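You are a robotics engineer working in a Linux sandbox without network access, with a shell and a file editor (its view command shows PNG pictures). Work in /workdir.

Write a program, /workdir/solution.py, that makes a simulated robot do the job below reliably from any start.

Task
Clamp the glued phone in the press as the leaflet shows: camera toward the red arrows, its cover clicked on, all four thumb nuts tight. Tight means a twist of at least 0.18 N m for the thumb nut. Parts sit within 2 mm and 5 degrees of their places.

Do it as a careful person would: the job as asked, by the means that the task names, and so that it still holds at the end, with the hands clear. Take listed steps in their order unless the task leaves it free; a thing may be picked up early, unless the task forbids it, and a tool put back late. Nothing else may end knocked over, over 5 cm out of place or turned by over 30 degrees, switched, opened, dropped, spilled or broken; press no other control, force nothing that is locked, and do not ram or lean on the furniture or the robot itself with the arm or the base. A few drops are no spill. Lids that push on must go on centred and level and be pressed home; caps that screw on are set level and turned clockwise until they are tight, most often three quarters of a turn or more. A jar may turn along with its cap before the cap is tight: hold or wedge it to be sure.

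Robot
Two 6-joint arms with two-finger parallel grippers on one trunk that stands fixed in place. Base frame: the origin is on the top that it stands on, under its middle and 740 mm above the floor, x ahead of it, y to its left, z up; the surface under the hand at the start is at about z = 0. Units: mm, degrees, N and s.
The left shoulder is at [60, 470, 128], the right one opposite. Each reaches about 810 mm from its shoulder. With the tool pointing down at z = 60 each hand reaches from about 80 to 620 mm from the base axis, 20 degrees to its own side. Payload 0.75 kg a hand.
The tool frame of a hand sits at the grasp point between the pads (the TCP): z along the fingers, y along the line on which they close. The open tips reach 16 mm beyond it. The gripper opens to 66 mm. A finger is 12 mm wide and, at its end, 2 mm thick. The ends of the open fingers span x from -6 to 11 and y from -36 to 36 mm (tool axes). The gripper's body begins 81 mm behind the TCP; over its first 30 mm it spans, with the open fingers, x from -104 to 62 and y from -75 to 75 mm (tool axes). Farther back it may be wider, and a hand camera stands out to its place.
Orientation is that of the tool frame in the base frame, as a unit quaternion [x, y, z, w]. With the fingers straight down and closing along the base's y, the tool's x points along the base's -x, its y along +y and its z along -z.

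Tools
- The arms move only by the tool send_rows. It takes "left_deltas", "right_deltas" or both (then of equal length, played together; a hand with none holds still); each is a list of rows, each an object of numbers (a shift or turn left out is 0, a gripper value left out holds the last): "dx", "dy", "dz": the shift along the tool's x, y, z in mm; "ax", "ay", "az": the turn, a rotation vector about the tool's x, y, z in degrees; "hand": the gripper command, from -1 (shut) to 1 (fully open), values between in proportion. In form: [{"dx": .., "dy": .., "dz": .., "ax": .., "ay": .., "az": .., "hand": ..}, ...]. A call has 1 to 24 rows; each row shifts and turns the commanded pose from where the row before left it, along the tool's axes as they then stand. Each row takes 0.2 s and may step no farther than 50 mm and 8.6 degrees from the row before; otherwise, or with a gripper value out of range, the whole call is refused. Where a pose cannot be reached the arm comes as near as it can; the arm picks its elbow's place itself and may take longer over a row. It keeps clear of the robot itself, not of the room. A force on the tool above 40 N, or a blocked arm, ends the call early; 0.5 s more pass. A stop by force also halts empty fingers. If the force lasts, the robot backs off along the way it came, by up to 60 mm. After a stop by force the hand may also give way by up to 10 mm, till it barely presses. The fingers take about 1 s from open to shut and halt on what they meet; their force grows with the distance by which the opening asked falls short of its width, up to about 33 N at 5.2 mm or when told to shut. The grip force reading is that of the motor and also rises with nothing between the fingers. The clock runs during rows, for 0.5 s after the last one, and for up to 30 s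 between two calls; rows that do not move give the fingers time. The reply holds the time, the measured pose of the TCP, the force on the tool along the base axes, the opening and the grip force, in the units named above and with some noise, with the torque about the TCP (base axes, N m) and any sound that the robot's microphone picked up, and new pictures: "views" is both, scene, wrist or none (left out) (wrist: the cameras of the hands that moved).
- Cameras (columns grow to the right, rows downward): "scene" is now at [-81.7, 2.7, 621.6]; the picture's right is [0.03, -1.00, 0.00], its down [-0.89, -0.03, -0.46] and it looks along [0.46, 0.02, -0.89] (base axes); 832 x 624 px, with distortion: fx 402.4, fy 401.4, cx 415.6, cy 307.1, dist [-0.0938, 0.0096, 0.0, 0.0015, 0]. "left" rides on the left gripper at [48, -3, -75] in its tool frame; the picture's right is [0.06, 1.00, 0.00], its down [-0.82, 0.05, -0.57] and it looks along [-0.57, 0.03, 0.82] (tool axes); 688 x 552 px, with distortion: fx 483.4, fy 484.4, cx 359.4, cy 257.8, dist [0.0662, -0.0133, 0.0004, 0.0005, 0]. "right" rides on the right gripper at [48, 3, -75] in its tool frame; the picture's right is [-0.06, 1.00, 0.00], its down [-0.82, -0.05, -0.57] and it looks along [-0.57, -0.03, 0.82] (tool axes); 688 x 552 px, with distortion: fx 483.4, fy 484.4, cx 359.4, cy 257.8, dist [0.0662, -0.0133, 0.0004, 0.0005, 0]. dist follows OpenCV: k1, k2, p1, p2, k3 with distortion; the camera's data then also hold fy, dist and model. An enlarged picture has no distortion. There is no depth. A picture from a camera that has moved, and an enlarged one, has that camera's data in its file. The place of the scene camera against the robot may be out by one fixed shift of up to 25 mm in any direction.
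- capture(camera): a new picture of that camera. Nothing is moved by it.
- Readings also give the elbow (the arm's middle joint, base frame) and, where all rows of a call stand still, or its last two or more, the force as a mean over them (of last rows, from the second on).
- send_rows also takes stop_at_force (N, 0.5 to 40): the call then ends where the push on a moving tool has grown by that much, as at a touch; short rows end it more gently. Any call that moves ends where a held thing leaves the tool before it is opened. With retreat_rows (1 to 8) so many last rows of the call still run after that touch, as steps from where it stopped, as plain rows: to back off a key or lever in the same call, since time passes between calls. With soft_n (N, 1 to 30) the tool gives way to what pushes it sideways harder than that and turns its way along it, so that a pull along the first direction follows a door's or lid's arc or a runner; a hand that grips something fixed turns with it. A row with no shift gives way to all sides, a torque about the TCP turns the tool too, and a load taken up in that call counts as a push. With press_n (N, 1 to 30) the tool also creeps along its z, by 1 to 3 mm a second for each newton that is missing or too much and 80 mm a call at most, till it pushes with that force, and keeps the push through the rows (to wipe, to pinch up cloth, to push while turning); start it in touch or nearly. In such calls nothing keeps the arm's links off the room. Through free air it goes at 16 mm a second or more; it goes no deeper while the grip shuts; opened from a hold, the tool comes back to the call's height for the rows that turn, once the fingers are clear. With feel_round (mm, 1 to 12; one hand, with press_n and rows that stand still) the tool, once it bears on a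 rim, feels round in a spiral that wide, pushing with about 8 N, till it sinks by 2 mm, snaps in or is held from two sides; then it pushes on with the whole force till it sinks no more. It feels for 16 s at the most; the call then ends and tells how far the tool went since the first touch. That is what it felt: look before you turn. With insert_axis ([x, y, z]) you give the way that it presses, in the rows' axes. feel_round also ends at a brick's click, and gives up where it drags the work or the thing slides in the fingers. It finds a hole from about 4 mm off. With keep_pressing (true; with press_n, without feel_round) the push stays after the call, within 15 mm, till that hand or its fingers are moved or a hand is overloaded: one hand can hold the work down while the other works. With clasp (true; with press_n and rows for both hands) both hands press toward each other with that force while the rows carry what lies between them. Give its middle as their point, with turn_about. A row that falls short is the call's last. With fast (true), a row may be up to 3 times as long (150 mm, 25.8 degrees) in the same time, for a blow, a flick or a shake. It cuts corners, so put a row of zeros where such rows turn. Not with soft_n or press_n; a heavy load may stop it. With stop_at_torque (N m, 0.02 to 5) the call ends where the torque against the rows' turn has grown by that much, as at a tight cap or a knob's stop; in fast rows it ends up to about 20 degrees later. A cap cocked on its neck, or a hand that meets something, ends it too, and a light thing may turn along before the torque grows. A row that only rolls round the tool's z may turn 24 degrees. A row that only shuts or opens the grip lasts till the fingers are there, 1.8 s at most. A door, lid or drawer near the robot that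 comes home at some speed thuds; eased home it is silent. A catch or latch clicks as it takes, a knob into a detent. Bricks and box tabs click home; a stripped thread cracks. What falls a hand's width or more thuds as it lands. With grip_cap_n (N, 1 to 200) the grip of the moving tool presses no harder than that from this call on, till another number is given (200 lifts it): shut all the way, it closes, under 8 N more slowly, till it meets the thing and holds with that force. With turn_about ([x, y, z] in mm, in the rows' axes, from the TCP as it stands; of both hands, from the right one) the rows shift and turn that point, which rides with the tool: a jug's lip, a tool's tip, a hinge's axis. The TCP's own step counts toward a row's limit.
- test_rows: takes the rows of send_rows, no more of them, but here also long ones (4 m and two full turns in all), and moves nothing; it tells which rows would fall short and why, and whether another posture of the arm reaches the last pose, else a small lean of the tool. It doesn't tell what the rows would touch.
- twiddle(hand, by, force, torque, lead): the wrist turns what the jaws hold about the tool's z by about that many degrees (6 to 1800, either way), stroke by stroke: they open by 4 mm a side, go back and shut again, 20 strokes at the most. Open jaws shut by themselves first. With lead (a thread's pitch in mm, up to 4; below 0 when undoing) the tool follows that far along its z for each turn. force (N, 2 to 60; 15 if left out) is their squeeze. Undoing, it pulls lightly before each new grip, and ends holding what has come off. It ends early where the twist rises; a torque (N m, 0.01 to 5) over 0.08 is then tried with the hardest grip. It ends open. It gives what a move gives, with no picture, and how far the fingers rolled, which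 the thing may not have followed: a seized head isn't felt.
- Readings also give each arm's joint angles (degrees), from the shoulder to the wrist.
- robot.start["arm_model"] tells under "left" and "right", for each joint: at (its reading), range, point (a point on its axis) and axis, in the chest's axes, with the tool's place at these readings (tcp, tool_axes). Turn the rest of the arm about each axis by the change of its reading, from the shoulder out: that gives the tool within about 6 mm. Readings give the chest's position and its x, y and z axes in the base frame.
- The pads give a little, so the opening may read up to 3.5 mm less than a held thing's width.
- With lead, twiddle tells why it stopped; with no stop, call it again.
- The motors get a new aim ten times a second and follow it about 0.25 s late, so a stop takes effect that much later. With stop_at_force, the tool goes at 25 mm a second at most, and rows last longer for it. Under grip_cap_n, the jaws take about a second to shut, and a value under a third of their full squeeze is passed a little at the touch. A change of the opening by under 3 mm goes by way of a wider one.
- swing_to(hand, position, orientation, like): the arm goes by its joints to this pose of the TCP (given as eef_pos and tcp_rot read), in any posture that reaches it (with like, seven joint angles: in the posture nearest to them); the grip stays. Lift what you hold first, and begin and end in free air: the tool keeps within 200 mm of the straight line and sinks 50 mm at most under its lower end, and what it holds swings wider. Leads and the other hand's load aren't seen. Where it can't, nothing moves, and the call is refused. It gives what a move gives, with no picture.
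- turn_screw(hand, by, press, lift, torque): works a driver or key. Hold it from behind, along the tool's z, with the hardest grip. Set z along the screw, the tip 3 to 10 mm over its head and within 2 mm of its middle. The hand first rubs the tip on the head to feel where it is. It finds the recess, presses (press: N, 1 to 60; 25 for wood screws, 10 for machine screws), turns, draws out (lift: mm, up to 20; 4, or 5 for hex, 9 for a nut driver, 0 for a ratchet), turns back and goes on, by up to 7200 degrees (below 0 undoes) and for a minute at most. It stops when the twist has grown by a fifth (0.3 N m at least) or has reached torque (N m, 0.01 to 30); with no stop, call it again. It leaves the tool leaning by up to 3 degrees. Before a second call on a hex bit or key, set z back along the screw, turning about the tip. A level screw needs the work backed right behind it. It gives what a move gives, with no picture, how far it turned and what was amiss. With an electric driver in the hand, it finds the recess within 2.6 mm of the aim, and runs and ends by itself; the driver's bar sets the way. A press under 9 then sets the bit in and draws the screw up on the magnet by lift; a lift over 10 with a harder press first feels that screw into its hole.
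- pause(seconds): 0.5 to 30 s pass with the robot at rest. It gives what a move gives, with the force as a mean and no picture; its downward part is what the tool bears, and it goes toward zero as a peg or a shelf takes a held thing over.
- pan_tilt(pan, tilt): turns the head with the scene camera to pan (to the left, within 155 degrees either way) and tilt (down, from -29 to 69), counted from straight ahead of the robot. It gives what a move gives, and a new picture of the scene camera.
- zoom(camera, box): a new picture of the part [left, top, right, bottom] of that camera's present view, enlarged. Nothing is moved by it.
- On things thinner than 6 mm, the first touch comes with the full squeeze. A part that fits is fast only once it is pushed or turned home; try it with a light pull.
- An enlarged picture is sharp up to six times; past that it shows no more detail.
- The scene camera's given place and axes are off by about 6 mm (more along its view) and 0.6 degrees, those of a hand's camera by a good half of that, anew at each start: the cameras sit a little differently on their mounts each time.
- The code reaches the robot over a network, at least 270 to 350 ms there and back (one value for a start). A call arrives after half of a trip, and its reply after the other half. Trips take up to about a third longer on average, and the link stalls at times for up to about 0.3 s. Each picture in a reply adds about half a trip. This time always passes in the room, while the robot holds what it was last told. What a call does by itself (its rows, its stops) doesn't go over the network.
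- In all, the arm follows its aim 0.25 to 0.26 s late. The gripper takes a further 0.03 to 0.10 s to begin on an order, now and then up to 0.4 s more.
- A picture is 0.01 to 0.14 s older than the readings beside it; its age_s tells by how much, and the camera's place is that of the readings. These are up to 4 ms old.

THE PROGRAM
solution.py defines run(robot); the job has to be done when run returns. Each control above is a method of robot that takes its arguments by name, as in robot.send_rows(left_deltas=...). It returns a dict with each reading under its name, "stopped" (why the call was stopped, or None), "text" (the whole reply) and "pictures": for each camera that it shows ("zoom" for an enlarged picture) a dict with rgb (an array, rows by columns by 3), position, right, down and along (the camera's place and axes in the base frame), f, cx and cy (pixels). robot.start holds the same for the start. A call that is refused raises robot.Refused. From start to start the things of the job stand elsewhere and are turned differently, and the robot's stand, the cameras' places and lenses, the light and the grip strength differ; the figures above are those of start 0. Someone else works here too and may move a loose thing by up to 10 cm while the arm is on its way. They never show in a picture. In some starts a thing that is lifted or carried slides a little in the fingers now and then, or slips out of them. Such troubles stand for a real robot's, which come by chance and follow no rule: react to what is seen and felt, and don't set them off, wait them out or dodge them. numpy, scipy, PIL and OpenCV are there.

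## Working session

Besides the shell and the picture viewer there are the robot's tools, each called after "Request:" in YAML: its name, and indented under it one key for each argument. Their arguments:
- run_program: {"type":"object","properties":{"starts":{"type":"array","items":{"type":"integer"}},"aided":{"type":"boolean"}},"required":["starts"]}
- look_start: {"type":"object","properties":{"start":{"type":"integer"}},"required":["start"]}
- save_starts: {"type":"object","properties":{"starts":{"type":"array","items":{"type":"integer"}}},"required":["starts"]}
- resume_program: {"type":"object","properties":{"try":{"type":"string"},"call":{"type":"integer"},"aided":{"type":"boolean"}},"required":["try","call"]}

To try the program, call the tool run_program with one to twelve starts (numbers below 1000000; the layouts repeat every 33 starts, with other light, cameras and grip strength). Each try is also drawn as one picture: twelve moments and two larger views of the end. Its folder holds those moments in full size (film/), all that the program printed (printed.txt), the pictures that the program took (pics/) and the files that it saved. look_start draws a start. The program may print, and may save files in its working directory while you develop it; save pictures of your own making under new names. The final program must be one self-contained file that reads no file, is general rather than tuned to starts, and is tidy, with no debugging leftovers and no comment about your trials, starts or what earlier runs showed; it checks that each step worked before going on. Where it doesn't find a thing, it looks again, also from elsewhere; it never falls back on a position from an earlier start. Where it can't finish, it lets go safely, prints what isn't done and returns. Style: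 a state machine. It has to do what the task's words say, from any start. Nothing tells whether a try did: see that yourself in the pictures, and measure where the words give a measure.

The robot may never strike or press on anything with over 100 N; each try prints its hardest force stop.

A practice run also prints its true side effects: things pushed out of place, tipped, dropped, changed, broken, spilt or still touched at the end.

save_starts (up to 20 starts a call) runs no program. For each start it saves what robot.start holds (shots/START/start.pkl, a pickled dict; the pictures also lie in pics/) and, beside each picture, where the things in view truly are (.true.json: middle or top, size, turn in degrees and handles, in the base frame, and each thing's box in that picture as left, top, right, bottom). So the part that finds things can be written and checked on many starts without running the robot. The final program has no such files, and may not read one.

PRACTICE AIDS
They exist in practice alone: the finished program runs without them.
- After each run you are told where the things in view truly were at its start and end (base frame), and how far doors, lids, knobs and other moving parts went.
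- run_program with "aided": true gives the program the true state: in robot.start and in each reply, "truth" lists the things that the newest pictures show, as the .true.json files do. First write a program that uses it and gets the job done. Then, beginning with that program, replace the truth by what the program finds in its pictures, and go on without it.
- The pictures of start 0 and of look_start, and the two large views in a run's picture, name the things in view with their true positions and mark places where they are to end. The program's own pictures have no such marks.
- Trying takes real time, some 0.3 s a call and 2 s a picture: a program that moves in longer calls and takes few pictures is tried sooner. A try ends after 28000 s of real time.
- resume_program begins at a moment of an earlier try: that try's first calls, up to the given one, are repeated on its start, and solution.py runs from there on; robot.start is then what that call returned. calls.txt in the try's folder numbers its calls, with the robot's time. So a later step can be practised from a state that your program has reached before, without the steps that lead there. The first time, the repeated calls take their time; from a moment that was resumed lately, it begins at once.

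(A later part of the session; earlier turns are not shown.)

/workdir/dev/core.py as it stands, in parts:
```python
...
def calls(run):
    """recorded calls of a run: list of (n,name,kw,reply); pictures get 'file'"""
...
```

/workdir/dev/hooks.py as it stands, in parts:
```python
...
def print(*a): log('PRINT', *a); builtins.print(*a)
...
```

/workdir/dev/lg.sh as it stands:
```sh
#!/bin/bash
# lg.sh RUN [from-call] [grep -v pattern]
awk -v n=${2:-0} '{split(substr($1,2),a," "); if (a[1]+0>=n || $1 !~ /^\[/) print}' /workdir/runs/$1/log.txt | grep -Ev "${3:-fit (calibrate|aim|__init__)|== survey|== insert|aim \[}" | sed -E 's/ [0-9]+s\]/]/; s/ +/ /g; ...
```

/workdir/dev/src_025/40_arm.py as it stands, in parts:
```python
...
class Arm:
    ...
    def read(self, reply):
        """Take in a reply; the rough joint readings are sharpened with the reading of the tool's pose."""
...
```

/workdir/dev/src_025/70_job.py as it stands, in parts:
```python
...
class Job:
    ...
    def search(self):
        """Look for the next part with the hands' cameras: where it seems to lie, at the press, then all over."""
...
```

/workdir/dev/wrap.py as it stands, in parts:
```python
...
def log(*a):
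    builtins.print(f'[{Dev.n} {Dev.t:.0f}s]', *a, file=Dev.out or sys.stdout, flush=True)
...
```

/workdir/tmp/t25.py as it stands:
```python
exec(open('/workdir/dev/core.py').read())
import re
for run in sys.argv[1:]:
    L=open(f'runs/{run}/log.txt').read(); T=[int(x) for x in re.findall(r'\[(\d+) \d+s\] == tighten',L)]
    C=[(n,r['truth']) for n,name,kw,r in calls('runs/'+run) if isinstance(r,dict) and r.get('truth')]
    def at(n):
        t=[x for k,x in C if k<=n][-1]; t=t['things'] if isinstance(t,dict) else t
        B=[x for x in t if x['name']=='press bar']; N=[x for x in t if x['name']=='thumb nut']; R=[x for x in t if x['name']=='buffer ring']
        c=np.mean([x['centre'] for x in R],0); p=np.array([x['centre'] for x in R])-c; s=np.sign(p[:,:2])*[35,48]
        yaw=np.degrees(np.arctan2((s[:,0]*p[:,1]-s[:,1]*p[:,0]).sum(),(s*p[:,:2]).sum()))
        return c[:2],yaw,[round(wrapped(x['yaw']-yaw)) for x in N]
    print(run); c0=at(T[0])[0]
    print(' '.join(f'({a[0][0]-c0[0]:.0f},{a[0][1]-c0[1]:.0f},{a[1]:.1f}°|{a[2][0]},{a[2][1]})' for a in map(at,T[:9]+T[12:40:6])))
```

```bash
cd /workdir; cat > dev/nuts.py <<'EOF'
import re,sys
def show(run,first=0,last=10**9):
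    line=''; prev=''
    for l in open(f'/workdir/runs/{run}/log.txt'):
        m=re.match(r'\[(\d+) ',l)
        if not m or not first<=int(m[1])<=last: continue
        if '== tighten' in l: print(line); line=f'[{m[1]}]'
        elif not line: continue
        elif 'PARAMS' in l: line+=' P'+'/'.join(l.split()[-2:])
        elif 'inspect nut' in l: line+=' see'+(re.search(r'nut \[.*?\]',l)[0].split()[-2][:-1] if 'NOT' not in l else 'NO')
        elif 'roll_to' in l:
            a=re.search(r'roll_to (\S+) at (\S+) twist (\S+) w (\S+) tip-in-press \[(.*?)\]',l); p=[float(x) for x in a[5].split()]
            off=((abs(p[0])-35)**2+(abs(p[1])-48)**2)**.5
            if a[1]=='-160': prev=''; continue
            if a[1]=='130' and prev!='draw': line+=f' {"S" if a[2]!="130" else ""}{a[2] if a[2]!="130" else ""}(z{p[2]:.0f} o{off:.0f}'+(f' w{a[4]}' if float(a[4])<23 else '')+(f' t{float(a[3])*100:.0f}' if abs(float(a[3]))>0.12 else '')+')'
            else: line+=f' {float(a[3])*100:.0f}'
        elif 'set_opening 0' in l: line+=' D'+l.split()[-1]+':'
        elif 'Setback' in l: line+=' !'+l.split(': ')[-1][:22].strip()
        if 'set_opening 0' in l: prev='draw'
        elif 'settle' in l: prev=''
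    print(line)
for r in sys.argv[1:]: print('##',r,end=''); show(r)
EOF
python3 dev/nuts.py 025_start3 025_start29 025_start30 025_start18 025_start8 025_start13
```

```text
## 025_start3
[503] P13.2/0.04 see4.8 (z43 o1) (z39 o0 w21.2) (z42 o0) (z39 o0 w22.8) (z40 o1) (z37 o0) (z38 o0) S-22(z37 o1) D25.0: 11 15 15 15 13 16 16 10 20 12 -10 D23.9: 22 29 32 33 44 see-1.1
[573] P6.5/0.04 see6.5 (z41 o1 w22.0) (z42 o1) (z44 o2 w22.9) (z39 o1 w22.9) (z40 o1) (z41 o2) (z41 o2) S-15(z41 o1 w22.8 t-18) D24.1: 2 -5 -3 7 12 14 16 21 27 22 25 31 32 36 42 see0.4
[647] P13.2/0.08 see6.1 (z42 o2 w21.5) (z41 o1) (z42 o1) (z39 o0) (z40 o1) (z41 o1 t16) D22.9: 6 10 13 4 9 9 9 6 4 8 3 11 8 8 7 5 5 5 (z42 o1 w22.9) S-59(z38 o2 t-18) D23.9: 7 7 0 12 22 25 29 32 30 42 see-0.8
[727] P6.5/0.08 see6.4 (z42 o1 w21.8) (z39 o1) (z42 o1) (z39 o2) (z42 o2) (z39 o2) (z37 o2 w22.5) S-38(z41 o3 t-14) D24.2: 19 16 16 21 28 28 40 29 42 see0.4
## 025_start29
[554] P6.5/0.08 see5.1 (z43 o2 w22.7) (z40 o1) (z38 o1 w21.5) (z40 o2) (z38 o2 w22.6) (z40 o2) (z38 o2) S2(z36 o0 w21.8 t-14) !the hand does not come
[609] P6.5/0.08 see-1.1 D24.8: 27 30 33 25 32 29 21 D24.0: 31 41 40 50 see-1.2
[637] P13.2/0.04 see6.3 (z48 o1) (z41 o2) (z39 o1 w21.5) (z39 o1) (z38 o1 w22.8 t13) (z37 o1 w22.8) (z41 o0) (z40 o1) S-35(z37 o1) !the hand does not come
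[711] P13.2/0.04 see0.3 D23.7: 6 8 12 14 8 12 14 12 16 23 15 17 18 31 D24.0: 31 33 41 44 see0.4
[747] P6.5/0.04 see6.1 (z40 o1 w21.4) (z41 o1) (z39 o1 w22.4) (z40 o2 w22.9) (z41 o2) (z39 o2) (z38 o2) S-36(z40 o1 w22.8) D24.3: 14 16 15 20 20 26 25 30 35 37 50 see-0.0
[815] P13.2/0.08 see6.4 (z42 o0) (z40 o0 w22.1) (z43 o1) (z41 o0 w22.8) (z40 o0) (z39 o1 w22.7) (z41 o0) S-27(z39 o0 w22.9 t-22) D23.1: 21 29 31 37 36 42 see0.3
## 025_start30
[436] P6.5/0.08 see5.1 (z42 o1 w21.9) (z39 o1 w22.9) (z42 o1) (z39 o1) (z40 o1) (z38 o1) (z40 o1) S-14(z38 o2) D24.2: 0 0 2 11 22 22 26 33 33 36 37 45 see-1.1
[492] P13.2/0.04 see6.1 (z41 o2) (z39 o2 w22.9) (z45 o1) (z39 o1) (z39 o1) (z38 o1 w22.8) (z38 o1) S-28(z40 o1) D23.4: 13 14 18 11 16 12 25 27 22 32 39 40 40 43 see0.1
[554] P6.5/0.04 see5.6 (z42 o2) (z40 o1 w21.9) (z39 o2 w22.9) (z41 o2 w22.8) (z43 o2) (z38 o2) (z37 o2 w21.7) S-27(z39 o2) D24.3: 0 9 -5 S-145(z39 o0) D24.4: 7 -1 3 -2 0 8 7 10 27 13 D24.7: 14 16 16 20 4 D24.6: 25 21 23 17 26 11 D23.0: 24 31 35 50 see-0.2
[646] P13.2/0.08 see6.3 (z44 o1 w22.8) (z42 o1) (z39 o1) (z42 o1) (z39 o1) (z42 o1 w22.9) (z41 o1) S-6(z39 o1 w22.9) D25.0: 18 0 S-137(z39 o0 t-15) D24.8: 20 20 17 1 D24.6: 29 22 25 18 19 17 -3 D24.6: 32 31 27 26 13 D24.2: 32 34 36 40 40 41 8 see0.7
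## 025_start18
[447] P6.5/0.08 see4.8 (z42 o1) (z40 o1) (z40 o1 w22.2) (z41 o1) (z39 o2) (z37 o1 w22.2) (z39 o1) S44(z40 o2) D25.0: 14 22 9 D24.8: 18 22 10 D25.1: 17 14 16 6 4 D24.9: 18 23 12 10 D24.9: 19 16 19 5 D24.9: 13 21 13 11 16 -11 D24.8: 18 21 20 20 15 0 D25.0: 21 15 26 15 5 !the nut does not come
[542] P6.5/0.08 see-1.7 D25.2: 17 22 17 -6 D24.8: 26 14 S-158(z38 o1 t-17) D24.9: 22 16 14 8 D24.8: 27 22 24 15 D24.7: 20 20 24 18 14 3 D24.5: 23 23 18 15 9 D24.7: 24 29 25 22 22 9 D24.7: 23 28 23 27 14 D24.7: 24 25 20 16 15 13 D24.7: 27 22 27 22 13 D24.5: 26 32 28 15 D23.9: 31 33 28 31 20 D24.1: 34 36 33 32 9 D24.0: 34 26 30 30 D23.8: 36 37 40 35 15 see-1.6
[657] P13.2/0.04 see6.4 (z43 o0) (z44 o2) (z45 o2) (z39 o1) (z41 o1) (z38 o1) (z41 o2) S-23(z40 o1) D23.5: 15 15 18 19 14 26 21 29 23 31 28 40 39 34 33 37 29 see0.5
[718] P6.5/0.04 see5.8 (z40 o1) (z42 o1 w22.9) (z39 o1) (z40 o1) (z38 o1) (z39 o1) (z39 o2) S-30(z37 o1 t-15) D25.0: 8 15 10 -4 S-138(z42 o1) D25.2: 14 15 16 16 21 14 15 9 D24.3: 21 29 24 28 33 35 31 38 29 26 D23.3: 15 22 30 33 32 33 30 36 D23.5: 7 13 22 29 38 34 31 38 35 D23.6: 2 10 15 23 32 36 37 32 40 35 35 29 see-0.5
[843] P13.2/0.08 see6.2 (z42 o1) (z43 o0 w22.9) (z40 o1) (z42 o1) (z40 o0) (z39 o1 t14) (z41 o0) S-43(z38 o1 t-22) D24.5: 31 18 D24.7: 30 32 22 22 19 D24.5: 27 31 30 30 35 29 D23.7: 31 36 32 42 see0.6
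## 025_start8
[526] P6.5/0.04 see5.2 (z42 o1 w22.9) (z40 o1) (z39 o1 w22.5) (z42 o1 w22.9) (z40 o1 t13) (z37 o0 w21.9) (z41 o0) S-33(z39 o0 t-13) D23.7: 10 10 12 13 15 21 20 22 29 41 34 46 see-0.9
[580] P13.2/0.08 see6.4 (z41 o1) (z40 o1 w21.7) (z42 o0) (z45 o2 w22.9) (z40 o2) (z39 o2) (z40 o2) S7(z37 o1 t-16) !the hand does not come
[635] P13.2/0.08 see0.5 D24.7: 20 23 27 27 31 31 40 28 D23.3: 44 see0.3
[660] P6.5/0.08 see5.8 (z43 o1) (z40 o2) (z38 o2 w21.8) (z43 o2) (z40 o2) (z37 o2) (z40 o2) S-20(z38 o2) !the hand does not come
[716] P6.5/0.08 see-0.5 D23.0: 9 20 15 18 19 24 24 25 27 33 31 34 39 46 see-0.6
[744] P13.2/0.04 see6.5 (z42 o1) (z42 o0 w22.8) (z42 o1) (z42 o1) (z41 o0) (z40 o0) (z39 o0) S-57(z38 o1) D24.2: -4 10 8 17 17 15 18 20 20 21 28 30 33 34 32 38 41 45 see0.7
## 025_start13
[547] P6.5/0.04 see4.9 (z40 o0 w22.1) (z39 o0 w22.4) (z39 o0 w22.8 t13) (z41 o0 w22.8 t15) D23.5: 12 7 4 12 12 1 7 10 11 3 11 7 11 1 11 6 2 11 (z38 o1) (z39 o1) (z36 o1 w22.8 t13) S-68(z40 o1) D23.3: 17 20 19 21 24 32 34 48 see-1.3
[629] P13.2/0.08 see4.9 (z44 o1) (z40 o0) (z39 o2 w21.7) (z39 o0) (z41 o1) (z42 o0) (z40 o1) S-16(z39 o0 w22.6) D24.1: 15 -1 S-144(z40 o1 t-14) D24.0: 8 21 23 15 9 !the hand does not come
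[698] P13.2/0.08 see-1.0 D24.6: 27 28 24 3 D24.8: 30 26 29 24 23 7 D24.8: 33 29 26 29 25 3 D24.6: 40 40 39 39 34 30 17 see-1.0
[743] P6.5/0.08 see6.5 (z44 o0) (z41 o2) (z39 o0 w21.8) (z41 o1) (z39 o1) (z37 o1) (z40 o1) S-24(z38 o0) D23.4: 20 7 S-146(z38 o1 t-22) D24.6: 19 13 -3 S-159(z38 o1) D24.1: 9 -6 S-149(z38 o1 t-13) D24.0: 5 6 2 17 21 22 28 33 37 36 37 39 44 see0.1
[820] P13.2/0.04 see4.7 (z43 o0) (z40 o1 w22.9) (z38 o0 w22.2) (z43 o1) (z41 o1) (z37 o1 w21.5) (z39 o1) S-23(z42 o2 t-14) D23.6: 20 22 19 28 24 32 35 37 36 42 see-1.5
```

```bash
cd /workdir && python3 dev/nuts.py 025_start14 025_start16 025_start17 025_start20 025_start22 025_start25
```

```text
## 025_start14
[609] P13.2/0.04 see4.9 (z43 o1 t14) (z40 o1 w21.6) (z39 o2) (z42 o2) (z41 o2) (z39 o1) (z38 o3) S-16(z37 o1 t-21) !the hand does not come D52.7: D52.8: D53.1: D58.3: !the fingers did not cl
[718] P13.2/0.04 see-0.9 D24.7: 17 23 21 29 32 41 29 D23.1: 34 39 48 see-1.4
[746] P6.5/0.04 see6.5 (z40 o3 w22.5) (z44 o2) (z40 o2) (z42 o1) (z39 o2 w22.5) (z40 o1) (z39 o2) S-81(z42 o3) !the hand does not come
[830] P6.5/0.04 see0.5 D23.0: 3 6 6 3 8 10 7 10 7 4 6 8 14 5 7 11 9 12 S-157(z39 o0 t-13) D23.2: 13 10 14 19 14 24 23 21 27 32 35 37 40 45 see0.5
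[882] P13.2/0.08 see6.1 (z43 o1) (z40 o2) (z39 o1 w22.4) (z42 o1) (z40 o1) (z39 o1) (z37 o1 w22.9) S-27(z40 o1 t-16) D24.3: 16 6 -5 S-158(z40 o1) D24.2: 8 8 15 14 22 19 25 24 28 31 36 34 29 39 44 see-0.6
[941] P6.5/0.08 see6.4 (z42 o0 w21.6) (z40 o1) (z42 o0) (z41 o1) (z39 o0) (z41 o0) (z38 o2) S-29(z39 o0) D23.3: 13 13 18 18 19 25 28 33 32 36 43 see0.2
## 025_start16
[588] P6.5/0.04 see5.3 (z42 o1 t13) (z39 o1 w21.7) (z38 o1 t13) (z37 o1 w21.7) S-44(z45 o3) !the hand does not come
[632] P6.5/0.04 see1.7 D24.7: 4 2 1 3 0 7 5 7 0 3 1 3 1 8 2 2 2 3 (z40 o1) (z38 o1) S114(z36 o2 t-15) !the hand does not come
[689] P6.5/0.04 see-0.8 D24.7: 9 10 11 20 12 12 11 4 S-158(z38 o1) D23.9: 31 35 33 33 39 28 37 40 30 31 see-0.7
[728] P13.2/0.08 see6.3 (z43 o0) (z39 o1) (z42 o1) (z41 o0) (z38 o1 w22.6) (z39 o1) (z41 o1) S-4(z38 o1 t-14) D24.7: 14 14 10 13 -11 S-133(z42 o2 t-18) D24.8: 23 20 18 19 8 D25.0: 20 23 21 22 17 11 D24.7: 27 27 21 17 20 19 18 13 D24.0: 24 19 39 36 32 D23.6: 29 32 31 37 33 D23.7: 26 31 35 12 !the nut does not come
[845] P13.2/0.08 see0.2 D22.7: 46 see-0.0
[859] P6.5/0.08 see6.4 (z43 o1) (z40 o2) (z41 o1) (z39 o2) (z40 o2 t14) (z39 o1 t13) (z37 o1) S-22(z40 o1 t-14) D23.6: 12 13 23 19 25 30 31 27 34 43 see0.1
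[915] P13.2/0.04 see6.5 (z43 o0) (z42 o0) (z39 o2) (z41 o1) (z41 o1) (z40 o1) (z39 o0) S-21(z39 o1 t-13) D25.0: 16 16 17 18 20 21 18 15 13 19 15 11 1 D23.8: 30 27 34 29 40 39 36 40 37 38 32 see0.2
## 025_start17
[496] P13.2/0.08 see4.9 (z42 o1 w21.7) (z39 o1) (z41 o2 w22.9) (z39 o1) (z37 o1 w22.3) (z39 o1) (z38 o1) S-6(z41 o1 t-24) D25.1: 18 18 17 8 3 D24.9: 17 8 7 12 5 S-154(z41 o1 t-17) D24.5: 3 -1 3 14 14 19 22 14 25 27 26 35 39 37 38 34 28 32 see-1.0
[570] P6.5/0.08 see6.3 (z41 o1 w22.6) (z39 o1) (z40 o2 w21.9) (z39 o1) (z40 o1) (z41 o1) (z38 o0) S-12(z40 o1 w22.8) D24.8: 9 6 -4 S-149(z40 o2 t-16) D24.5: 6 8 4 5 17 15 24 24 24 27 25 35 34 32 29 35 26 D25.1: 22 17 16 20 11 7 D25.0: 22 16 19 5 D25.0: 21 22 22 18 11 2 D25.0: 19 17 19 13 2 D25.0: 20 19 13 15 -4 !the nut does not come
[685] P6.5/0.08 see0.3 D24.8: 26 20 23 11 D23.5: 37 45 see0.3
[712] P13.2/0.04 see6.2 (z42 o1) (z39 o1 w21.6) (z40 o1) (z44 o1) (z39 o2 w21.6) (z40 o3) (z37 o1) S-3(z39 o2 t-15) D24.8: 21 13 17 10 7 D24.6: 22 25 23 20 8 D24.7: 23 25 24 19 8 D24.4: 33 32 30 31 30 26 D23.9: 32 33 31 33 26 37 D23.0: 39 30 32 26 D23.1: 22 42 see-0.5
[803] P6.5/0.04 see6.2 (z39 o1 w22.1) (z40 o1) (z40 o1 w21.6) (z42 o1) (z44 o1) (z39 o0) (z39 o1) S-18(z39 o1 t-14) D23.9: 4 3 9 9 15 11 17 15 13 22 26 28 28 28 32 32 34 24 D24.5: 28 28 22 22 21 15 D24.2: 28 29 27 27 21 22 20 15 D23.9: 31 28 28 34 38 36 D23.7: 32 30 35 33 38 37 see0.6
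## 025_start20
[546] P13.2/0.08 see5.2 (z42 o0) (z40 o1) (z39 o0 w22.1) (z40 o1 w22.9) (z38 o1) (z40 o1 w22.9) (z38 o1) S-8(z37 o1 t-15) !the hand does not come
[597] P13.2/0.08 see-0.9 D24.6: 23 -1 S-142(z39 o2 t-34) D25.0: 27 21 19 9 D24.7: 25 32 20 D24.8: 23 20 20 17 9 D24.5: 25 26 18 21 7 D24.7: 26 26 24 18 19 -2 D24.6: 32 25 22 13 D24.7: 33 38 22 D24.7: 29 29 26 D24.4: 36 27 28 19 D24.4: 32 26 37 17 D24.5: 47 see-0.7
[686] P6.5/0.08 see6.3 (z43 o1) (z39 o1) (z42 o0) (z39 o1) (z39 o1 w22.4) (z38 o1 w22.9) (z41 o1) S-16(z38 o1 t-15) D23.8: -1 20 16 21 18 24 29 29 31 34 39 43 see0.4
[749] P13.2/0.04 see6.2 (z44 o1) (z40 o0 w21.4) (z42 o0) (z39 o1 w22.9) (z41 o1) (z39 o1) (z40 o1) S-35(z38 o2) D24.3: 7 9 10 6 10 9 15 18 12 17 16 17 26 24 25 30 42 see-0.4
[818] P6.5/0.04 see6.5 (z40 o1 w21.3) (z43 o1) (z41 o1) (z41 o0) (z40 o1) (z39 o1) (z39 o0) S-46(z38 o0) D23.5: 13 17 19 21 22 27 28 34 33 39 45 see0.5
## 025_start22
[474] P13.2/0.04 see4.3 (z41 o1 t16) D21.1: 9 9 14 11 3 15 -1 (z38 o1 w22.4) (z41 o1) (z39 o1) (z38 o1 w22.6 t15) D23.1: 9 6 8 6 8 10 7 10 1 10 9 3 12 4 7 0 (z42 o1) (z40 o1) S-92(z39 o0 t-18) D24.6: 11 12 16 11 8 5 -4 S-157(z39 o1) D23.6: 23 23 31 38 40 31 34 29 26 see-1.4
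[563] P6.5/0.04 see4.8 (z39 o0 w22.7) (z46 o1) (z40 o0) (z39 o1 w22.7) (z38 o1 w21.7) (z39 o1) (z39 o0) S3(z45 o1 t-20) D25.0: 20 19 22 26 22 24 20 14 D23.7: 25 30 35 40 39 35 36 33 see-0.8
[638] P13.2/0.08 see6.6 (z42 o0 w21.6) (z40 o1) (z42 o1) (z40 o1) (z42 o1) (z40 o2) (z38 o1) S-11(z40 o1 t-17) D24.5: 13 10 5 -7 S-141(z40 o0 t-22) D24.7: 14 20 10 4 S-136(z40 o2 t-18) D24.8: 20 21 15 17 -4 D24.8: 21 18 -4 S-159(z40 o1 t-21) D24.6: 17 25 20 17 16 0 !the nut does not come
[712] P13.2/0.08 see0.5 D25.0: 22 10 S-134(z45 o2) D24.9: 24 14 8 D25.0: 19 21 13 15 2 D24.9: 17 19 12 6 D24.8: 21 10 24 8 D25.2: 27 15 S-158(z42 o1 t-18) D24.9: 25 15 23 20 18 0 D25.0: 17 17 11 9 9 8 12 6 -2 D25.0: 27 14 S-158(z42 o1 t-16) D25.1: 20 19 19 14 14 4 D25.1: 20 17 14 21 6 D24.9: 26 29 21 22 16 D24.8: 26 21 21 25 15 13 !the nut does not come
[821] P13.2/0.08 see0.3 D24.4: 18 17 18 6 D24.5: 24 16 17 18 18 10 D24.8: 26 21 21 21 18 14 D24.8: 26 22 18 19 15 13 D24.5: 27 24 23 52 see0.1
[870] P6.5/0.08 see4.9 (z41 o1 w22.9) (z39 o0 w22.6) (z39 o1) (z43 o1) (z38 o1) (z38 o1) (z35 o1) S-33(z40 o2) D24.7: 17 16 21 25 20 19 32 30 30 19 D23.3: 14 15 20 34 40 33 33 35 36 29 see-2.2
## 025_start25
[503] P6.5/0.08 see4.4 (z41 o1) (z38 o1 w21.9) (z41 o0) (z39 o1) (z37 o1 w21.8) (z38 o2 w22.9) (z40 o1) S19(z38 o0) D23.3: 31 34 30 31 29 D23.1: 24 34 34 31 32 32 33 30 32 15 D23.3: 16 26 34 30 32 30 29 26 26 22 D23.2: 9 22 26 41 33 34 26 see-1.2
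[613] P13.2/0.04 see6.5 (z41 o0 w22.3) (z44 o2) (z38 o1 w21.4) (z39 o4 w21.9) (z43 o1) (z41 o2) (z38 o1) S-23(z38 o1) D23.3: 14 7 10 18 16 22 24 22 27 26 25 36 38 39 34 33 32 31 see0.4
[678] P6.5/0.04 see5.7 (z42 o1) (z41 o1) (z39 o1 w21.9) (z39 o1 w22.7) (z45 o2) (z38 o1) (z37 o2 w22.2 t18) D23.4: 8 11 8 13 9 11 13 15 2 S-72(z40 o1) D23.8: 4 20 23 23 21 27 18 30 38 41 40 38 31 32 see-0.4
[752] P13.2/0.08 see6.3 (z42 o0) (z40 o0 w22.0) (z41 o1) (z40 o0) (z42 o0) (z39 o0) (z38 o1) S3(z40 o2 t-21) D24.5: 24 30 29 22 38 34 31 D23.5: 33 28 29 44 see0.4
```

```bash
cd /workdir && cat > tmp/t34.py <<'EOF'
exec(open('/workdir/dev/core.py').read())
import re
D=[]
for run in sorted(glob.glob('runs/025_*')):
    L=open(f'{run}/log.txt').read(); T0=int(re.search(r'\[(\d+) \d+s\] == tighten',L)[1])
    ns=[int(x) for x in re.findall(r'\[(\d+) \d+s\] +set_opening 0 ->',L) if int(x)>T0]
    C=calls(run); tr=None; 
    for i,(n,name,kw,r) in enumerate(C):
        if not isinstance(r,dict): continue
        if r.get('truth'): tr=r['truth']; tn=n
        if n in ns and name=='send_rows':
            side='left' if 'left_deltas' in kw else 'right'; t=tr['things'] if isinstance(tr,dict) else tr
            p=np.array(r[side+'_eef_pos']); R=Rotation.from_quat(r[side+'_tcp_rot']).as_matrix()
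            N=[x for x in t if x['name']=='thumb nut' and np.hypot(*(np.array(x['centre'])-p)[:2])<35]
            if N and r[side+'_gripper_width']<27: D.append((run[9:],side,n-tn,N[0]['yaw'],np.degrees(np.arctan2(R[1,1],R[0,1])),r[side+'_gripper_width']))
print(len(D), np.bincount([d[2] for d in D])[:10])
a=np.array([d[3]-d[4] for d in D]); w=np.array([d[5] for d in D])
for k in (4,6,8,10,12,16,20,24):
    A=np.c_[np.cos(np.radians(a*k)),np.sin(np.radians(a*k)),np.ones(len(a))]; c,res=np.linalg.lstsq(A,w,rcond=None)[:2]; print(k,c,np.sqrt(res/len(a)))
for key in sorted({d[:2] for d in D}): print(key,' '.join(f'{(d[3]-d[4])%360:.0f}:{d[5]}' for d in D if d[:2]==key))
EOF
python3 tmp/t34.py
```

```text
118 [118]
4 [-0.06  0.12 24.44] [0.56]
6 [ 0.14 -0.03 24.42] [0.57]
8 [ 0.78 -0.00 24.18] [0.27]
10 [-0.16 -0.06 24.41] [0.56]
12 [ 0.00  0.00 24.45] [0.57]
16 [-0.03 -0.46 24.26] [0.49]
20 [-0.07  0.15 24.44] [0.56]
24 [-0.02 -0.29 24.37] [0.53]
('start13', 'left') 15:24.1 9:24.0 6:24.6 1:24.8 358:24.8 355:24.6 293:23.4 281:24.6 286:24.1 284:24.0
('start14', 'left') 85:24.7 71:23.1
('start14', 'right') 67:23.0 21:23.2
('start16', 'left') 221:24.7 47:24.7 30:23.9
('start16', 'right') 312:25.0 296:23.8
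('start17', 'right') 327:24.8 326:24.5 312:25.1 312:25.0 312:25.0 313:25.0 312:25.0 310:24.8 311:23.5 242:23.9 215:24.5 214:24.2 212:23.9 210:23.7
('start18', 'left') 359:25.0 358:24.8 358:25.1 357:24.9 357:24.9 356:24.9 356:24.8 356:25.0 356:25.2 356:24.8 355:24.9 354:24.8 354:24.7 353:24.5 352:24.7 352:24.7 351:24.7 350:24.7 349:24.5 348:23.9 347:24.1 346:24.0 345:23.8
('start18', 'right') 312:24.5 311:24.7 308:24.5 303:23.7
('start20', 'left') 139:24.6 131:25.0 132:24.7 132:24.8 131:24.5 131:24.7 130:24.6 129:24.7 126:24.7 127:24.4 126:24.4 123:24.5
('start20', 'right') 74:23.5
('start22', 'left') 82:25.0 71:23.7 140:24.5 134:24.7 131:24.8 130:24.8 130:24.6 133:25.0 131:24.9 131:25.0 131:24.9 130:24.8 130:25.2 130:24.9 130:25.0 130:25.0 129:25.1 129:25.1 128:24.9 127:24.8 129:24.4 129:24.5 127:24.8 127:24.8 127:24.5
('start25', 'left') 253:23.3 250:23.1 247:23.3 245:23.2
('start25', 'right') 245:23.3
('start29', 'left') 223:24.8 214:24.0
('start29', 'right') 249:23.1
('start3', 'left') 223:25.0 211:23.9
('start3', 'right') 82:24.2
('start30', 'left') 16:24.2
('start30', 'right') 93:25.0 89:24.8 86:24.6 84:24.6 80:24.2
('start8', 'left') 200:23.0
('start8', 'right') 215:24.7 202:23.3
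```

```bash
cd /workdir && grep -B14 "does not come to rest at the nut" runs/025_start29/log.txt runs/025_start8/log.txt | cut -d- -f2- | cut -c1-150 | head -64; python3 tmp/t25.py 025_start18 025_start22 025_start17 025_start14 025_start3
```

```text
[593 1239s]    edge [-0.61  0.64 -3.14 -0.57] tilt [1.36 0.82] {'down': np.True_}
[593 1239s]    settle [-0.61  0.64 -4.39 -0.57]
[594 1240s]    edge [-0.55  0.63 -3.05 -0.63] tilt [1.36 0.79] {'down': np.True_}
[595 1242s]    edge [-0.75  0.73 -2.92 -0.63] tilt [1.31 0.79] {'down': np.True_}
[596 1243s]    edge [-0.61  0.35 -2.06 -0.64] tilt [1.24 0.72] {'down': np.True_}
[597 1245s]    edge [ 0.14  0.75 -2.15 -0.46] tilt [1.41 0.69] {'down': np.True_}
[598 1246s]    edge [-0.71  0.31 -2.06 -0.51] tilt [1.28 0.93] {'down': np.True_}
[598 1246s]    settle [-0.71  0.31 -3.31 -0.51]
[599 1248s]    edge [-0.66  0.44 -2.09 -0.50] tilt [1.30 0.95] {'down': np.True_}
[600 1249s]    edge [-0.83  0.62 -2.09 -0.49] tilt [1.29 0.94] {'down': np.True_}
[601 1251s]    edge [-1.03  0.75 -2.06 -0.50] tilt [1.28 0.92] {'down': np.True_}
[602 1252s]    edge [-1.24  0.91 -2.06 -0.50] tilt [1.28 0.92] {'down': np.True_}
[603 1254s]    edge [-1.25  0.93 -1.95 -0.49] tilt [1.27 0.91] {'down': np.True_}
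[603 1254s]    settle [-0.33  0.26 -3.20 -0.49]
runs/025_start29/log.txt:[603 1254s] PRINT Setback in tighten: the hand does not come to rest at the nut.
-
[681 1466s]    roll_to -160 at -160 twist -0.01 w 36.1 tip-in-press [ 33.90 -49.73  38.36] TRUE [274.0, -23.0, 72.0] yaw -145.0 tilt 0
[682 1467s]    edge [ 0.87  1.61  2.97 -0.03] tilt [0.20 0.06] {'down': np.False_}
[683 1468s]    edge [-0.49 -0.65  3.31 -0.05] tilt [-0.52  0.53] {'down': np.False_}
[684 1470s]    edge [-0.09 -0.52  3.44 -0.01] tilt [-0.36  0.28] {'down': np.False_}
[684 1470s]    settle [-0.09 -0.52  2.19 -0.01]
[685 1475s] STOPPED send_rows stopped in row 12 (right hand): the torque grew by the amount asked; the commanded pose is now the measured one
[685 1475s]    roll_to 130 at -35 twist -0.08 w 24.8 tip-in-press [ 34.60 -48.89  37.30] TRUE [274.0, -22.0, 72.0] yaw -145.0 tilt 0
[686 1478s]    roll_to -160 at -160 twist -0.06 w 35.5 tip-in-press [ 34.29 -49.92  36.16] TRUE [274.0, -22.0, 72.0] yaw -145.0 tilt 0
[692 1488s]    settle [ -3.24  -2.53 -14.37   0.06]
[694 1492s]    edge [-2.88 -3.26 -9.84 -0.31] tilt [-1.52  0.97] {'down': np.True_}
[696 1496s]    edge [-2.99 -2.58 -9.73 -0.30] tilt [-1.35  0.93] {'down': np.True_}
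[698 1499s]    edge [-3.12 -3.47 -9.66 -0.32] tilt [-1.17  0.39] {'down': np.True_}
[698 1499s]    settle [ -1.06  -1.93 -10.91  -0.32]
[704 1509s]    settle [ -2.88  -1.94 -12.41   0.04]
runs/025_start29/log.txt:[704 1509s] PRINT Setback in tighten: the hand does not come to rest at the nut.
-
[618 1327s]    edge [-0.39 -0.98 -4.44 -0.99] tilt [-1.39  0.46] {'down': np.True_}
[618 1327s]    settle [-0.39 -0.98 -5.69 -0.99]
[619 1329s]    edge [-0.48 -0.98 -4.62 -0.99] tilt [-1.41  0.47] {'down': np.True_}
[620 1331s]    edge [-0.70 -1.52 -4.73 -0.99] tilt [-1.42  0.48] {'down': np.True_}
[621 1333s]    edge [-0.84 -2.08 -3.46 -0.93] tilt [-1.44  0.49] {'down': np.True_}
[622 1334s]    edge [ 0.45 -0.34 -3.25 -0.97] tilt [-0.84  0.19] {'down': np.True_}
[623 1336s]    edge [-0.06 -0.50 -3.12 -0.95] tilt [-1.25  0.45] {'down': np.True_}
[623 1336s]    settle [-0.06 -0.50 -4.37 -0.95]
[624 1337s]    edge [-0.06 -0.50 -3.12 -0.95] tilt [-1.25  0.45] {'down': np.True_}
[625 1339s]    edge [-0.07 -0.78 -3.22 -0.96] tilt [-1.26  0.45] {'down': np.True_}
[626 1340s]    edge [-0.08 -1.09 -3.22 -0.96] tilt [-1.27  0.46] {'down': np.True_}
[627 1342s]    edge [-0.63 -0.69 -3.20 -0.98] tilt [-1.09  0.59] {'down': np.True_}
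[628 1343s]    edge [ 0.08 -0.61 -3.34 -0.96] tilt [-1.24  0.44] {'down': np.True_}
[628 1343s]    settle [ 0.08 -0.61 -4.59 -0.96]
runs/025_start8/log.txt:[628 1343s] PRINT Setback in tighten: the hand does not come to rest at the nut.
-
[698 1576s]    edge [-1.28  1.90 -9.24 -0.42] tilt [0.81 0.80] {'down': np.True_}
[699 1578s]    edge [-1.51  2.47 -8.32 -0.41] tilt [0.81 0.79] {'down': np.True_}
[699 1578s]    settle [-1.00  1.71 -9.57 -0.41]
[701 1582s]    edge [-2.37  2.26 -9.19 -0.54] tilt [1.16 0.68] {'down': np.True_}
[703 1585s]    edge [-1.48  2.57 -7.42 -0.41] tilt [0.91 1.02] {'down': np.True_}
[704 1587s]    edge [-0.66  1.75 -6.97 -0.45] tilt [0.46 0.66] {'down': np.True_}
[705 1588s]    edge [-1.20  1.83 -6.49 -0.39] tilt [0.77 1.02] {'down': np.True_}
[705 1588s]    settle [-1.20  1.83 -7.74 -0.39]
[706 1590s]    edge [-1.29  1.32 -6.01 -0.38] tilt [0.68 1.04] {'down': np.True_}
[707 1592s]    edge [-0.83  1.07 -5.79 -0.39] tilt [0.45 0.79] {'down': np.True_}
[708 1594s]    edge [-0.95  1.57 -5.80 -0.42] tilt [0.74 0.98] {'down': np.True_}
[709 1595s]    edge [-1.44  1.32 -5.09 -0.43] tilt [0.61 0.97] {'down': np.True_}
[710 1597s]    edge [-0.81  1.13 -5.00 -0.38] tilt [0.42 0.76] {'down': np.True_}
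[710 1597s]    settle [-0.01  0.22 -6.25 -0.38]
runs/025_start8/log.txt:[710 1597s] PRINT Setback in tighten: the hand does not come to rest at the nut.
025_start18
(0,0,0.3°|-83,-158) (-0,0,-0.2°|-84,-177) (-1,2,-0.7°|-83,173) (-1,1,-1.5°|-83,173) (-1,2,-1.7°|-83,173)
025_start22
(0,0,-0.1°|-83,-7) (-0,1,-0.4°|-83,-7) (0,1,-0.6°|-105,-6) (0,2,-0.2°|-105,-29) (0,2,-0.6°|-105,-31) (0,2,-0.9°|-105,-33)
025_start17
(0,0,0.5°|-171,-82) (-0,0,-0.1°|-170,-81) (-0,-1,-0.9°|-169,-100) (-0,-1,-0.9°|-170,-103) (-1,-0,-0.5°|-170,-103)
025_start14
(0,0,-0.4°|-37,-83) (0,1,-0.8°|-50,-87) (0,1,-0.8°|-50,-106) (1,2,-1.1°|14,-106) (1,2,-1.5°|-58,-105) (1,2,-1.2°|-59,-106)
025_start3
(0,0,-0.1°|37,51) (-0,0,-0.5°|37,31) (-0,1,-0.9°|37,32) (-1,2,-0.2°|36,31)
```

```bash
cd /workdir && for r in runs/025_*; do echo "$r: $(grep strayed $r/log.txt | sed -E 's/^\[([0-9]+) .*strayed (\S+) \[ *(\S+) +(\S+) +(\S+)\].*/\3,\4/' | awk '{split($0,a,","); s=sprintf("%.1f,%.1f",a[1],a[2]); d=(a[1]-x)^2+(a[2]-y)^2; if(NR==1||d>0.16){printf "%d:%s ",NR,s; x=a[1]; y=a[2]}; last=s} END{printf " end %s",last}')"; done; dev/lg.sh 025_start14 655 'edge\|fit' | awk '/^.?72[0-9]/{exit} {print}' | cut -c1-190 | head -60
```

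```text
runs/025_start13: 1:0.0,0.0  end -0.1,-0.2
runs/025_start14: 1:0.2,0.1 21:2.9,0.5 22:-1.7,-0.5 23:-0.9,-1.3 24:-2.1,-2.1  end -2.1,-2.1
runs/025_start16: 1:-0.1,0.3 3:-0.3,-0.9 13:-0.1,-0.3 20:-0.1,0.1  end -0.2,0.0
runs/025_start17: 1:-0.6,-1.0 14:-0.7,-0.5  end -0.7,-0.4
runs/025_start18: 1:-0.2,0.5 13:-0.1,0.9  end -0.1,0.8
runs/025_start20: 1:-0.0,-0.2 6:3.8,3.5 7:0.4,0.5  end 0.4,0.8
runs/025_start22: 1:0.1,0.3  end 0.0,0.2
runs/025_start25: 1:-0.3,0.1 3:-0.9,-1.0 19:-0.9,-0.5  end -0.8,-0.7
runs/025_start29: 1:0.1,0.0 22:0.1,0.5  end 0.0,0.3
runs/025_start3: 1:-0.2,0.0 5:3.4,3.1 6:0.0,-0.3  end 0.1,0.1
runs/025_start30: 1:0.3,-0.0  end 0.3,0.3
runs/025_start8: 1:-0.2,0.4 14:-0.2,0.8 23:-0.4,0.0 24:-0.3,0.7  end -0.4,0.6
[655] set_opening 36.1 -> 35.7
[656] == survey nut left from [271.71 72.67 71.42] t0 to [272.00 72.61 66.00] lean 0 cost 0.0 seat
[660] fit look_at_press 0.80 [0.36 0.68 0.00 -0.00 -0.00 -0.48]
[660] fit locate 0.94 [2.86 0.48 -0.00 0.00 0.00 0.51]
[660] strayed True [2.86 0.52 0.51] TRUE [311.0, 26.0, 35.0] yaw -90.0 tilt 0 TRUE [311.0, 25.0, 26.0] yaw -90.0 tilt 0
[660] == straighten 
[662] fit take_hold 1.00 [0.00 -0.13 0.08 -0.00 -0.12 0.00]
[663] settle [0.01 -0.36 1.11 -0.11]
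[664] edge [1.39 1.34 -2.75 0.39] tilt [0.58 -0.22] {'learn': False}
[665] edge [1.98 1.16 -1.01 0.44] tilt [0.34 -0.15] {'learn': False}
[666] edge [2.64 1.34 0.18 0.42] tilt [0.36 -0.13] {'learn': False}
[667] set_opening 0 -> 52.7
[668] edge [-2.77 -0.62 1.49 -0.43] tilt [0.12 -0.15] {'down': np.False_}
[669] edge [-3.32 -1.16 1.24 -0.11] tilt [0.22 -0.67] {'down': np.False_}
[670] edge [-3.86 -1.88 1.20 -0.04] tilt [0.37 -1.17] {'down': np.False_}
[671] edge [-3.84 -2.46 1.18 -0.28] tilt [0.60 -1.88] {'down': np.False_}
[671] settle [-1.10 -1.34 -0.32 -0.28]
[672] set_opening 65 -> 64.9
[673] == survey orange pad left from [309.88 25.52 35.00] t0 to [307.02 25.04 35.00] lean 0 cost 0.0 seat
[675] fit look_at_press 0.80 [0.06 0.00 0.00 -0.00 -0.00 -0.01]
[675] fit locate 0.95 [-1.68 -0.43 0.00 -0.00 -0.00 -0.11]
[675] strayed True [-1.67 -0.46 -0.11] TRUE [309.0, 25.0, 35.0] yaw -91.0 tilt 0 TRUE [310.0, 25.0, 26.0] yaw -90.0 tilt 0
[675] == straighten 
[677] fit take_hold 1.00 [0.01 -0.16 0.87 0.02 0.40 0.52]
[679] edge [0.63 -0.05 3.04 -0.05] tilt [0.12 -0.33] {'down': np.False_}
[679] settle [0.63 -0.05 1.04 -0.05]
[680] edge [-0.67 0.69 1.30 -0.13] tilt [0.08 -0.34] {'learn': False}
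[681] set_opening 0 -> 52.8
[682] edge [1.54 0.55 1.59 0.17] tilt [0.05 0.18] {'down': np.False_}
[683] edge [2.04 0.82 1.63 0.16] tilt [0.09 0.20] {'down': np.False_}
[684] edge [2.47 1.03 1.52 0.18] tilt [0.10 0.29] {'down': np.False_}
[685] edge [2.67 1.02 1.44 0.12] tilt [-0.20 0.83] {'down': np.False_}
[685] settle [0.97 0.33 -0.06 0.12]
[686] set_opening 65 -> 64.9
[687] == survey orange pad left from [305.40 24.62 35.00] t0 to [307.08 25.05 35.00] lean 0 cost 0.0 seat
[689] fit look_at_press 0.80 [0.11 -0.02 0.00 -0.00 0.00 0.00]
[689] fit locate 0.95 [-0.91 -1.28 -0.00 -0.00 -0.00 0.37]
[689] strayed True [-0.89 -1.30 0.37] TRUE [310.0, 24.0, 35.0] yaw -91.0 tilt 0 TRUE [311.0, 25.0, 26.0] yaw -90.0 tilt 0
[689] == straighten 
[691] fit take_hold 1.00 [-0.01 -0.21 -0.29 -0.00 -0.29 -0.15]
[692] settle [-0.61 0.32 0.62 -0.09]
[693] edge [0.84 1.26 1.06 -0.20] tilt [-0.20 -0.40] {'learn': False}
[694] edge [-0.45 -0.95 1.70 -0.01] tilt [-0.79 -0.08] {'learn': False}
[695] set_opening 0 -> 53.1
[696] edge [0.78 1.27 1.42 -0.30] tilt [-0.08 0.13] {'down': np.False_}
[697] edge [1.10 1.73 1.39 -0.14] tilt [-0.20 0.27] {'down': np.False_}
[698] edge [1.55 1.90 1.01 -0.13] tilt [-0.46 0.48] {'down': np.False_}
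[699] edge [1.97 2.20 1.06 -0.17] tilt [-0.63 0.61] {'down': np.False_}
[699] settle [0.98 0.84 -0.44 -0.17]
[700] set_opening 65 -> 64.9
[701] == survey orange pad left from [306.28 23.74 35.00] t0 to [307.19 25.02 35.00] lean 0 cost 0.0 seat
[703] fit look_at_press 0.78 [-0.06 0.30 0.00 -0.00 -0.00 -0.01]
[703] fit locate 0.97 [-2.13 -2.10 -0.00 0.00 -0.00 0.04]
[703] strayed True [-2.10 -2.13 0.04] TRUE [308.0, 23.0, 35.0] yaw -91.0 tilt 0 TRUE [311.0, 26.0, 26.0] yaw -91.0 tilt 0
[703] == straighten 
[705] fit take_hold 1.00 [-0.01 -0.31 0.04 -0.01 -0.49 -0.09]
[707] edge [1.52 -0.09 5.18 0.26] tilt [-0.07 -0.74] {'down': np.False_}
[708] edge [-0.78 -1.75 5.63 0.08] tilt [-0.41 -0.26] {'down': np.False_}
[709] edge [0.33 0.47 6.05 -0.03] tilt [0.21 -0.64] {'down': np.False_}
[710] settle [-0.75 -1.35 -2.79 0.07]
```

```bash
cd /workdir && show(){ n=$(grep -n "strayed True" runs/$1/log.txt | head -1 | cut -d: -f1); sed -n "$((n-$2)),${n}p" runs/$1/log.txt | grep -v " fit " | sed -E 's/ +/ /g; s/TRUE.*//' | cut -c1-150; }; show 025_start3 34; echo; show 025_start20 34; echo; show 025_start14 42
```

```text
[203 370s] == check sleeve right from [ 486.92 -211.45 12.69] t0 to [347.57 -18.80 28.40] lean 0 cost 2.4 seat
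[205 374s] inspect sleeve [-0.70 -0.29 -0.00 1.25] 
[205 374s] == survey sleeve right from [ 486.92 -211.45 12.69] t0 to [347.57 -18.80 28.40] lean 0 cost 2.4 seat
[206 374s] strayed False [-0.24 0.01 0.09] 
[208 374s] == fetch sleeve right from [ 185.72 -295.71 12.40] t0 to [277.57 -18.81 28.40] lean 12 cost 3.6 seat
[211 384s] settle [-0.30 -0.40 -1.20 -0.01]
[212 386s] edge [-0.79 -0.34 -2.20 0.04] tilt [ 0.64 -0.44] {'learn': False}
[213 388s] edge [-0.35 -0.22 -1.75 0.05] tilt [ 0.78 -0.52] {'learn': False}
[214 389s] edge [-0.16 -0.14 -1.01 0.02] tilt [ 0.85 -0.58] {'learn': False}
[215 390s] set_opening 0 -> 12.4
[216 392s] == insert sleeve right from [ 185.72 -295.71 12.40] t0 to [277.57 -18.81 28.40] lean 12 cost 3.6 seat
[218 397s] look_in_hand True [ 0.44 0.23 0.93 -0.30 -0.78 -0.13] w 12.4 est [277.77 -19.69 95.11] 
[218 397s] sight_seat off [-0.26 -0.93 -0.61 -0.00 0.00 -0.00] part in seat [ 0.46 0.05 67.31 -0.14 0.17 -0.00]
[219 400s] edge [-0.21 0.43 2.66 -0.13] tilt [ 0.32 -0.24] {'down': np.True_}
[219 400s] settle [-0.21 0.43 1.16 -0.13]
[220 401s] edge [-0.61 -0.01 0.53 0.01] tilt [ 0.25 -0.19] {'wiggle': 0, 'learn': False}
[220 401s] lower True at [-34.61 -48.86 55.27]
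[221 405s] edge [-0.33 0.66 -0.20 0.38] tilt [ 0.47 -0.38] {'wiggle': 0, 'learn': False}
[221 405s] lower True at [-34.85 -49.48 10.99]
[222 407s] set_opening 25 -> 24.7
[223 409s] == check sleeve right from [ 185.72 -295.71 12.40] t0 to [277.57 -18.81 28.40] lean 12 cost 3.6 seat
[226 415s] inspect sleeve [-0.34 -0.47 -0.00 0.27] 
[226 415s] == survey sleeve right from [ 185.72 -295.71 12.40] t0 to [277.57 -18.81 28.40] lean 12 cost 3.6 seat
[227 415s] strayed True [ 3.40 3.15 -0.16] 

[225 422s] == check sleeve right from [ 87.22 -108.08 12.40] t0 to [345.29 -22.07 28.40] lean 0 cost 2.2 seat
[227 426s] inspect sleeve [-0.58 0.09 -0.00 1.06] 
[227 426s] == survey sleeve right from [ 87.22 -108.08 12.40] t0 to [345.29 -22.07 28.40] lean 0 cost 2.2 seat
[228 426s] strayed False [-0.03 -0.03 -0.25] 
[237 426s] == search 
[259 488s] == fetch sleeve right from [475.87 -73.91 18.42] t0 to [275.29 -22.35 28.40] lean 12 cost 4.8 seat
[264 510s] settle [ 0.23 -0.31 0.36 0.23]
[265 512s] edge [-0.55 -1.55 -1.33 -0.09] tilt [-0.07 0.71] {'learn': False}
[266 513s] edge [ 0.74 0.32 1.85 -0.08] tilt [0.47 0.37] {'learn': False}
[267 515s] set_opening 0 -> 12.8
[268 516s] == insert sleeve right from [475.87 -73.91 18.42] t0 to [275.29 -22.35 28.40] lean 12 cost 4.8 seat
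[270 521s] look_in_hand True [ 1.43 0.00 -2.20 0.42 -0.38 0.25] w 12.8 est [277.30 -22.97 96.07] 
[270 521s] sight_seat off [ 0.20 -0.71 -0.16 -0.00 -0.00 -0.10] part in seat [ 1.81 0.08 67.83 0.09 0.02 -0.00]
[271 524s] edge [ 0.05 -0.23 -0.42 -0.13] tilt [-0.22 -0.52] {'down': np.True_}
[271 524s] settle [ 0.05 -0.23 -1.92 -0.13]
[272 526s] edge [-0.04 -0.16 0.80 -0.00] tilt [-0.24 -0.39] {'wiggle': 0, 'learn': False}
[272 526s] lower True at [-34.67 -48.60 55.44]
[273 529s] edge [-0.34 0.09 -1.02 -0.22] tilt [-0.38 -0.41] {'wiggle': 0, 'learn': False}
[273 529s] lower True at [-34.37 -48.88 12.26]
[274 531s] set_opening 25 -> 24.7
[275 533s] == check sleeve right from [475.87 -73.91 18.42] t0 to [275.29 -22.35 28.40] lean 12 cost 4.8 seat
[278 540s] inspect sleeve [ 0.05 -0.06 -0.00 0.11] 
[278 540s] == survey sleeve right from [475.87 -73.91 18.42] t0 to [275.29 -22.35 28.40] lean 12 cost 4.8 seat
[279 540s] strayed True [ 3.81 3.49 -1.59] 

[624 1271s] edge [ 0.13 0.83 4.42 -0.49] tilt [-0.19 0.79] {'down': np.False_}
[625 1273s] settle [ 0.88 -0.79 0.35 0.09]
[626 1283s] roll_to 130 at 130 twist 0.08 w 23.1 tip-in-press [-35.51 49.46 42.08] 
[627 1287s] roll_to -160 at -160 twist 0.03 w 36.3 tip-in-press [-33.54 47.47 44.26] 
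[628 1288s] edge [-0.04 0.82 0.19 -0.04] tilt [ 0.04 -0.39] {'down': np.True_}
[628 1288s] settle [-0.04 0.82 -1.06 -0.04]
[629 1298s] roll_to 130 at 130 twist 0.07 w 24.0 tip-in-press [-32.96 48.65 41.20] 
[630 1303s] roll_to -160 at -160 twist -0.06 w 35.9 tip-in-press [-35.46 48.40 40.15] 
[630 1303s] settle [ 0.48 0.09 0.54 -0.00]
[631 1313s] roll_to 130 at 130 twist 0.03 w 24.5 tip-in-press [-34.73 49.06 38.99] 
[632 1317s] roll_to -160 at -160 twist 0.01 w 36.7 tip-in-press [-36.05 49.56 38.93] 
[633 1318s] edge [ 1.06 -1.07 2.69 -0.00] tilt [-0.46 -0.71] {'down': np.False_}
[634 1320s] edge [-0.08 0.40 2.74 -0.05] tilt [ 0.06 -0.29] {'down': np.False_}
[634 1320s] settle [-0.50 0.83 1.49 -0.05]
[635 1328s] roll_to 130 at 130 twist 0.04 w 23.2 tip-in-press [-32.54 48.61 37.55] 
[636 1333s] roll_to -160 at -160 twist 0.0 w 35.9 tip-in-press [-34.95 48.89 37.70] 
[636 1333s] settle [-0.04 -0.39 2.30 -0.00]
[637 1338s] STOPPED send_rows stopped in row 13 (left hand): the torque grew by the amount asked; the commanded pose is now the measured one
[637 1338s] roll_to 130 at -16 twist -0.21 w 24.5 tip-in-press [-34.54 48.81 37.46] 
[638 1341s] roll_to -160 at -160 twist 0.0 w 35.7 tip-in-press [-33.49 48.52 37.36] 
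[641 1346s] edge [-0.80 1.19 -4.69 -1.04] tilt [0.73 0.34] {'down': np.True_}
[642 1348s] edge [-1.56 1.55 -4.12 -0.98] tilt [1.13 0.68] {'down': np.True_}
[643 1349s] edge [-0.40 1.54 -3.96 -1.04] tilt [1.01 0.25] {'down': np.True_}
[644 1351s] edge [-1.31 2.73 -3.86 -0.76] tilt [1.47 0.66] {'down': np.True_}
[644 1351s] settle [-1.31 2.73 -5.11 -0.76]
[646 1354s] edge [-1.63 2.78 -6.41 -0.73] tilt [1.06 0.52] {'down': np.True_}
[647 1356s] edge [-0.96 2.05 -5.88 -0.75] tilt [0.66 0.22] {'down': np.True_}
[648 1357s] edge [-1.57 2.47 -5.67 -0.74] tilt [1.23 0.62] {'down': np.True_}
[649 1359s] edge [-2.02 2.49 -5.38 -0.76] tilt [1.05 0.41] {'down': np.True_}
[649 1359s] settle [-1.39 1.51 -6.63 -0.76]
[650 1360s] edge [-1.39 1.50 -5.30 -0.76] tilt [1.05 0.41] {'down': np.True_}
[651 1362s] edge [-1.96 2.14 -5.14 -0.76] tilt [1.03 0.40] {'down': np.True_}
[652 1364s] edge [-1.75 2.28 -4.01 -0.84] tilt [1.06 0.22] {'down': np.True_}
[653 1365s] edge [-0.78 1.22 -3.92 -0.84] tilt [1.12 0.27] {'down': np.True_}
[654 1367s] edge [-1.27 1.54 -3.83 -0.86] tilt [1.10 0.27] {'down': np.True_}
[654 1367s] settle [-0.95 1.05 -5.08 -0.86]
[654 1367s] PRINT Setback in tighten: the hand does not come to rest at the nut.
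[654 1367s] == recover nut left from [271.71 72.67 71.42] t0 to [272.00 72.61 66.00] lean 0 cost 0.0 seat
[655 1368s] set_opening 36.1 -> 35.7
[656 1370s] == survey nut left from [271.71 72.67 71.42] t0 to [272.00 72.61 66.00] lean 0 cost 0.0 seat
[660 1377s] strayed True [2.86 0.52 0.51] 
```

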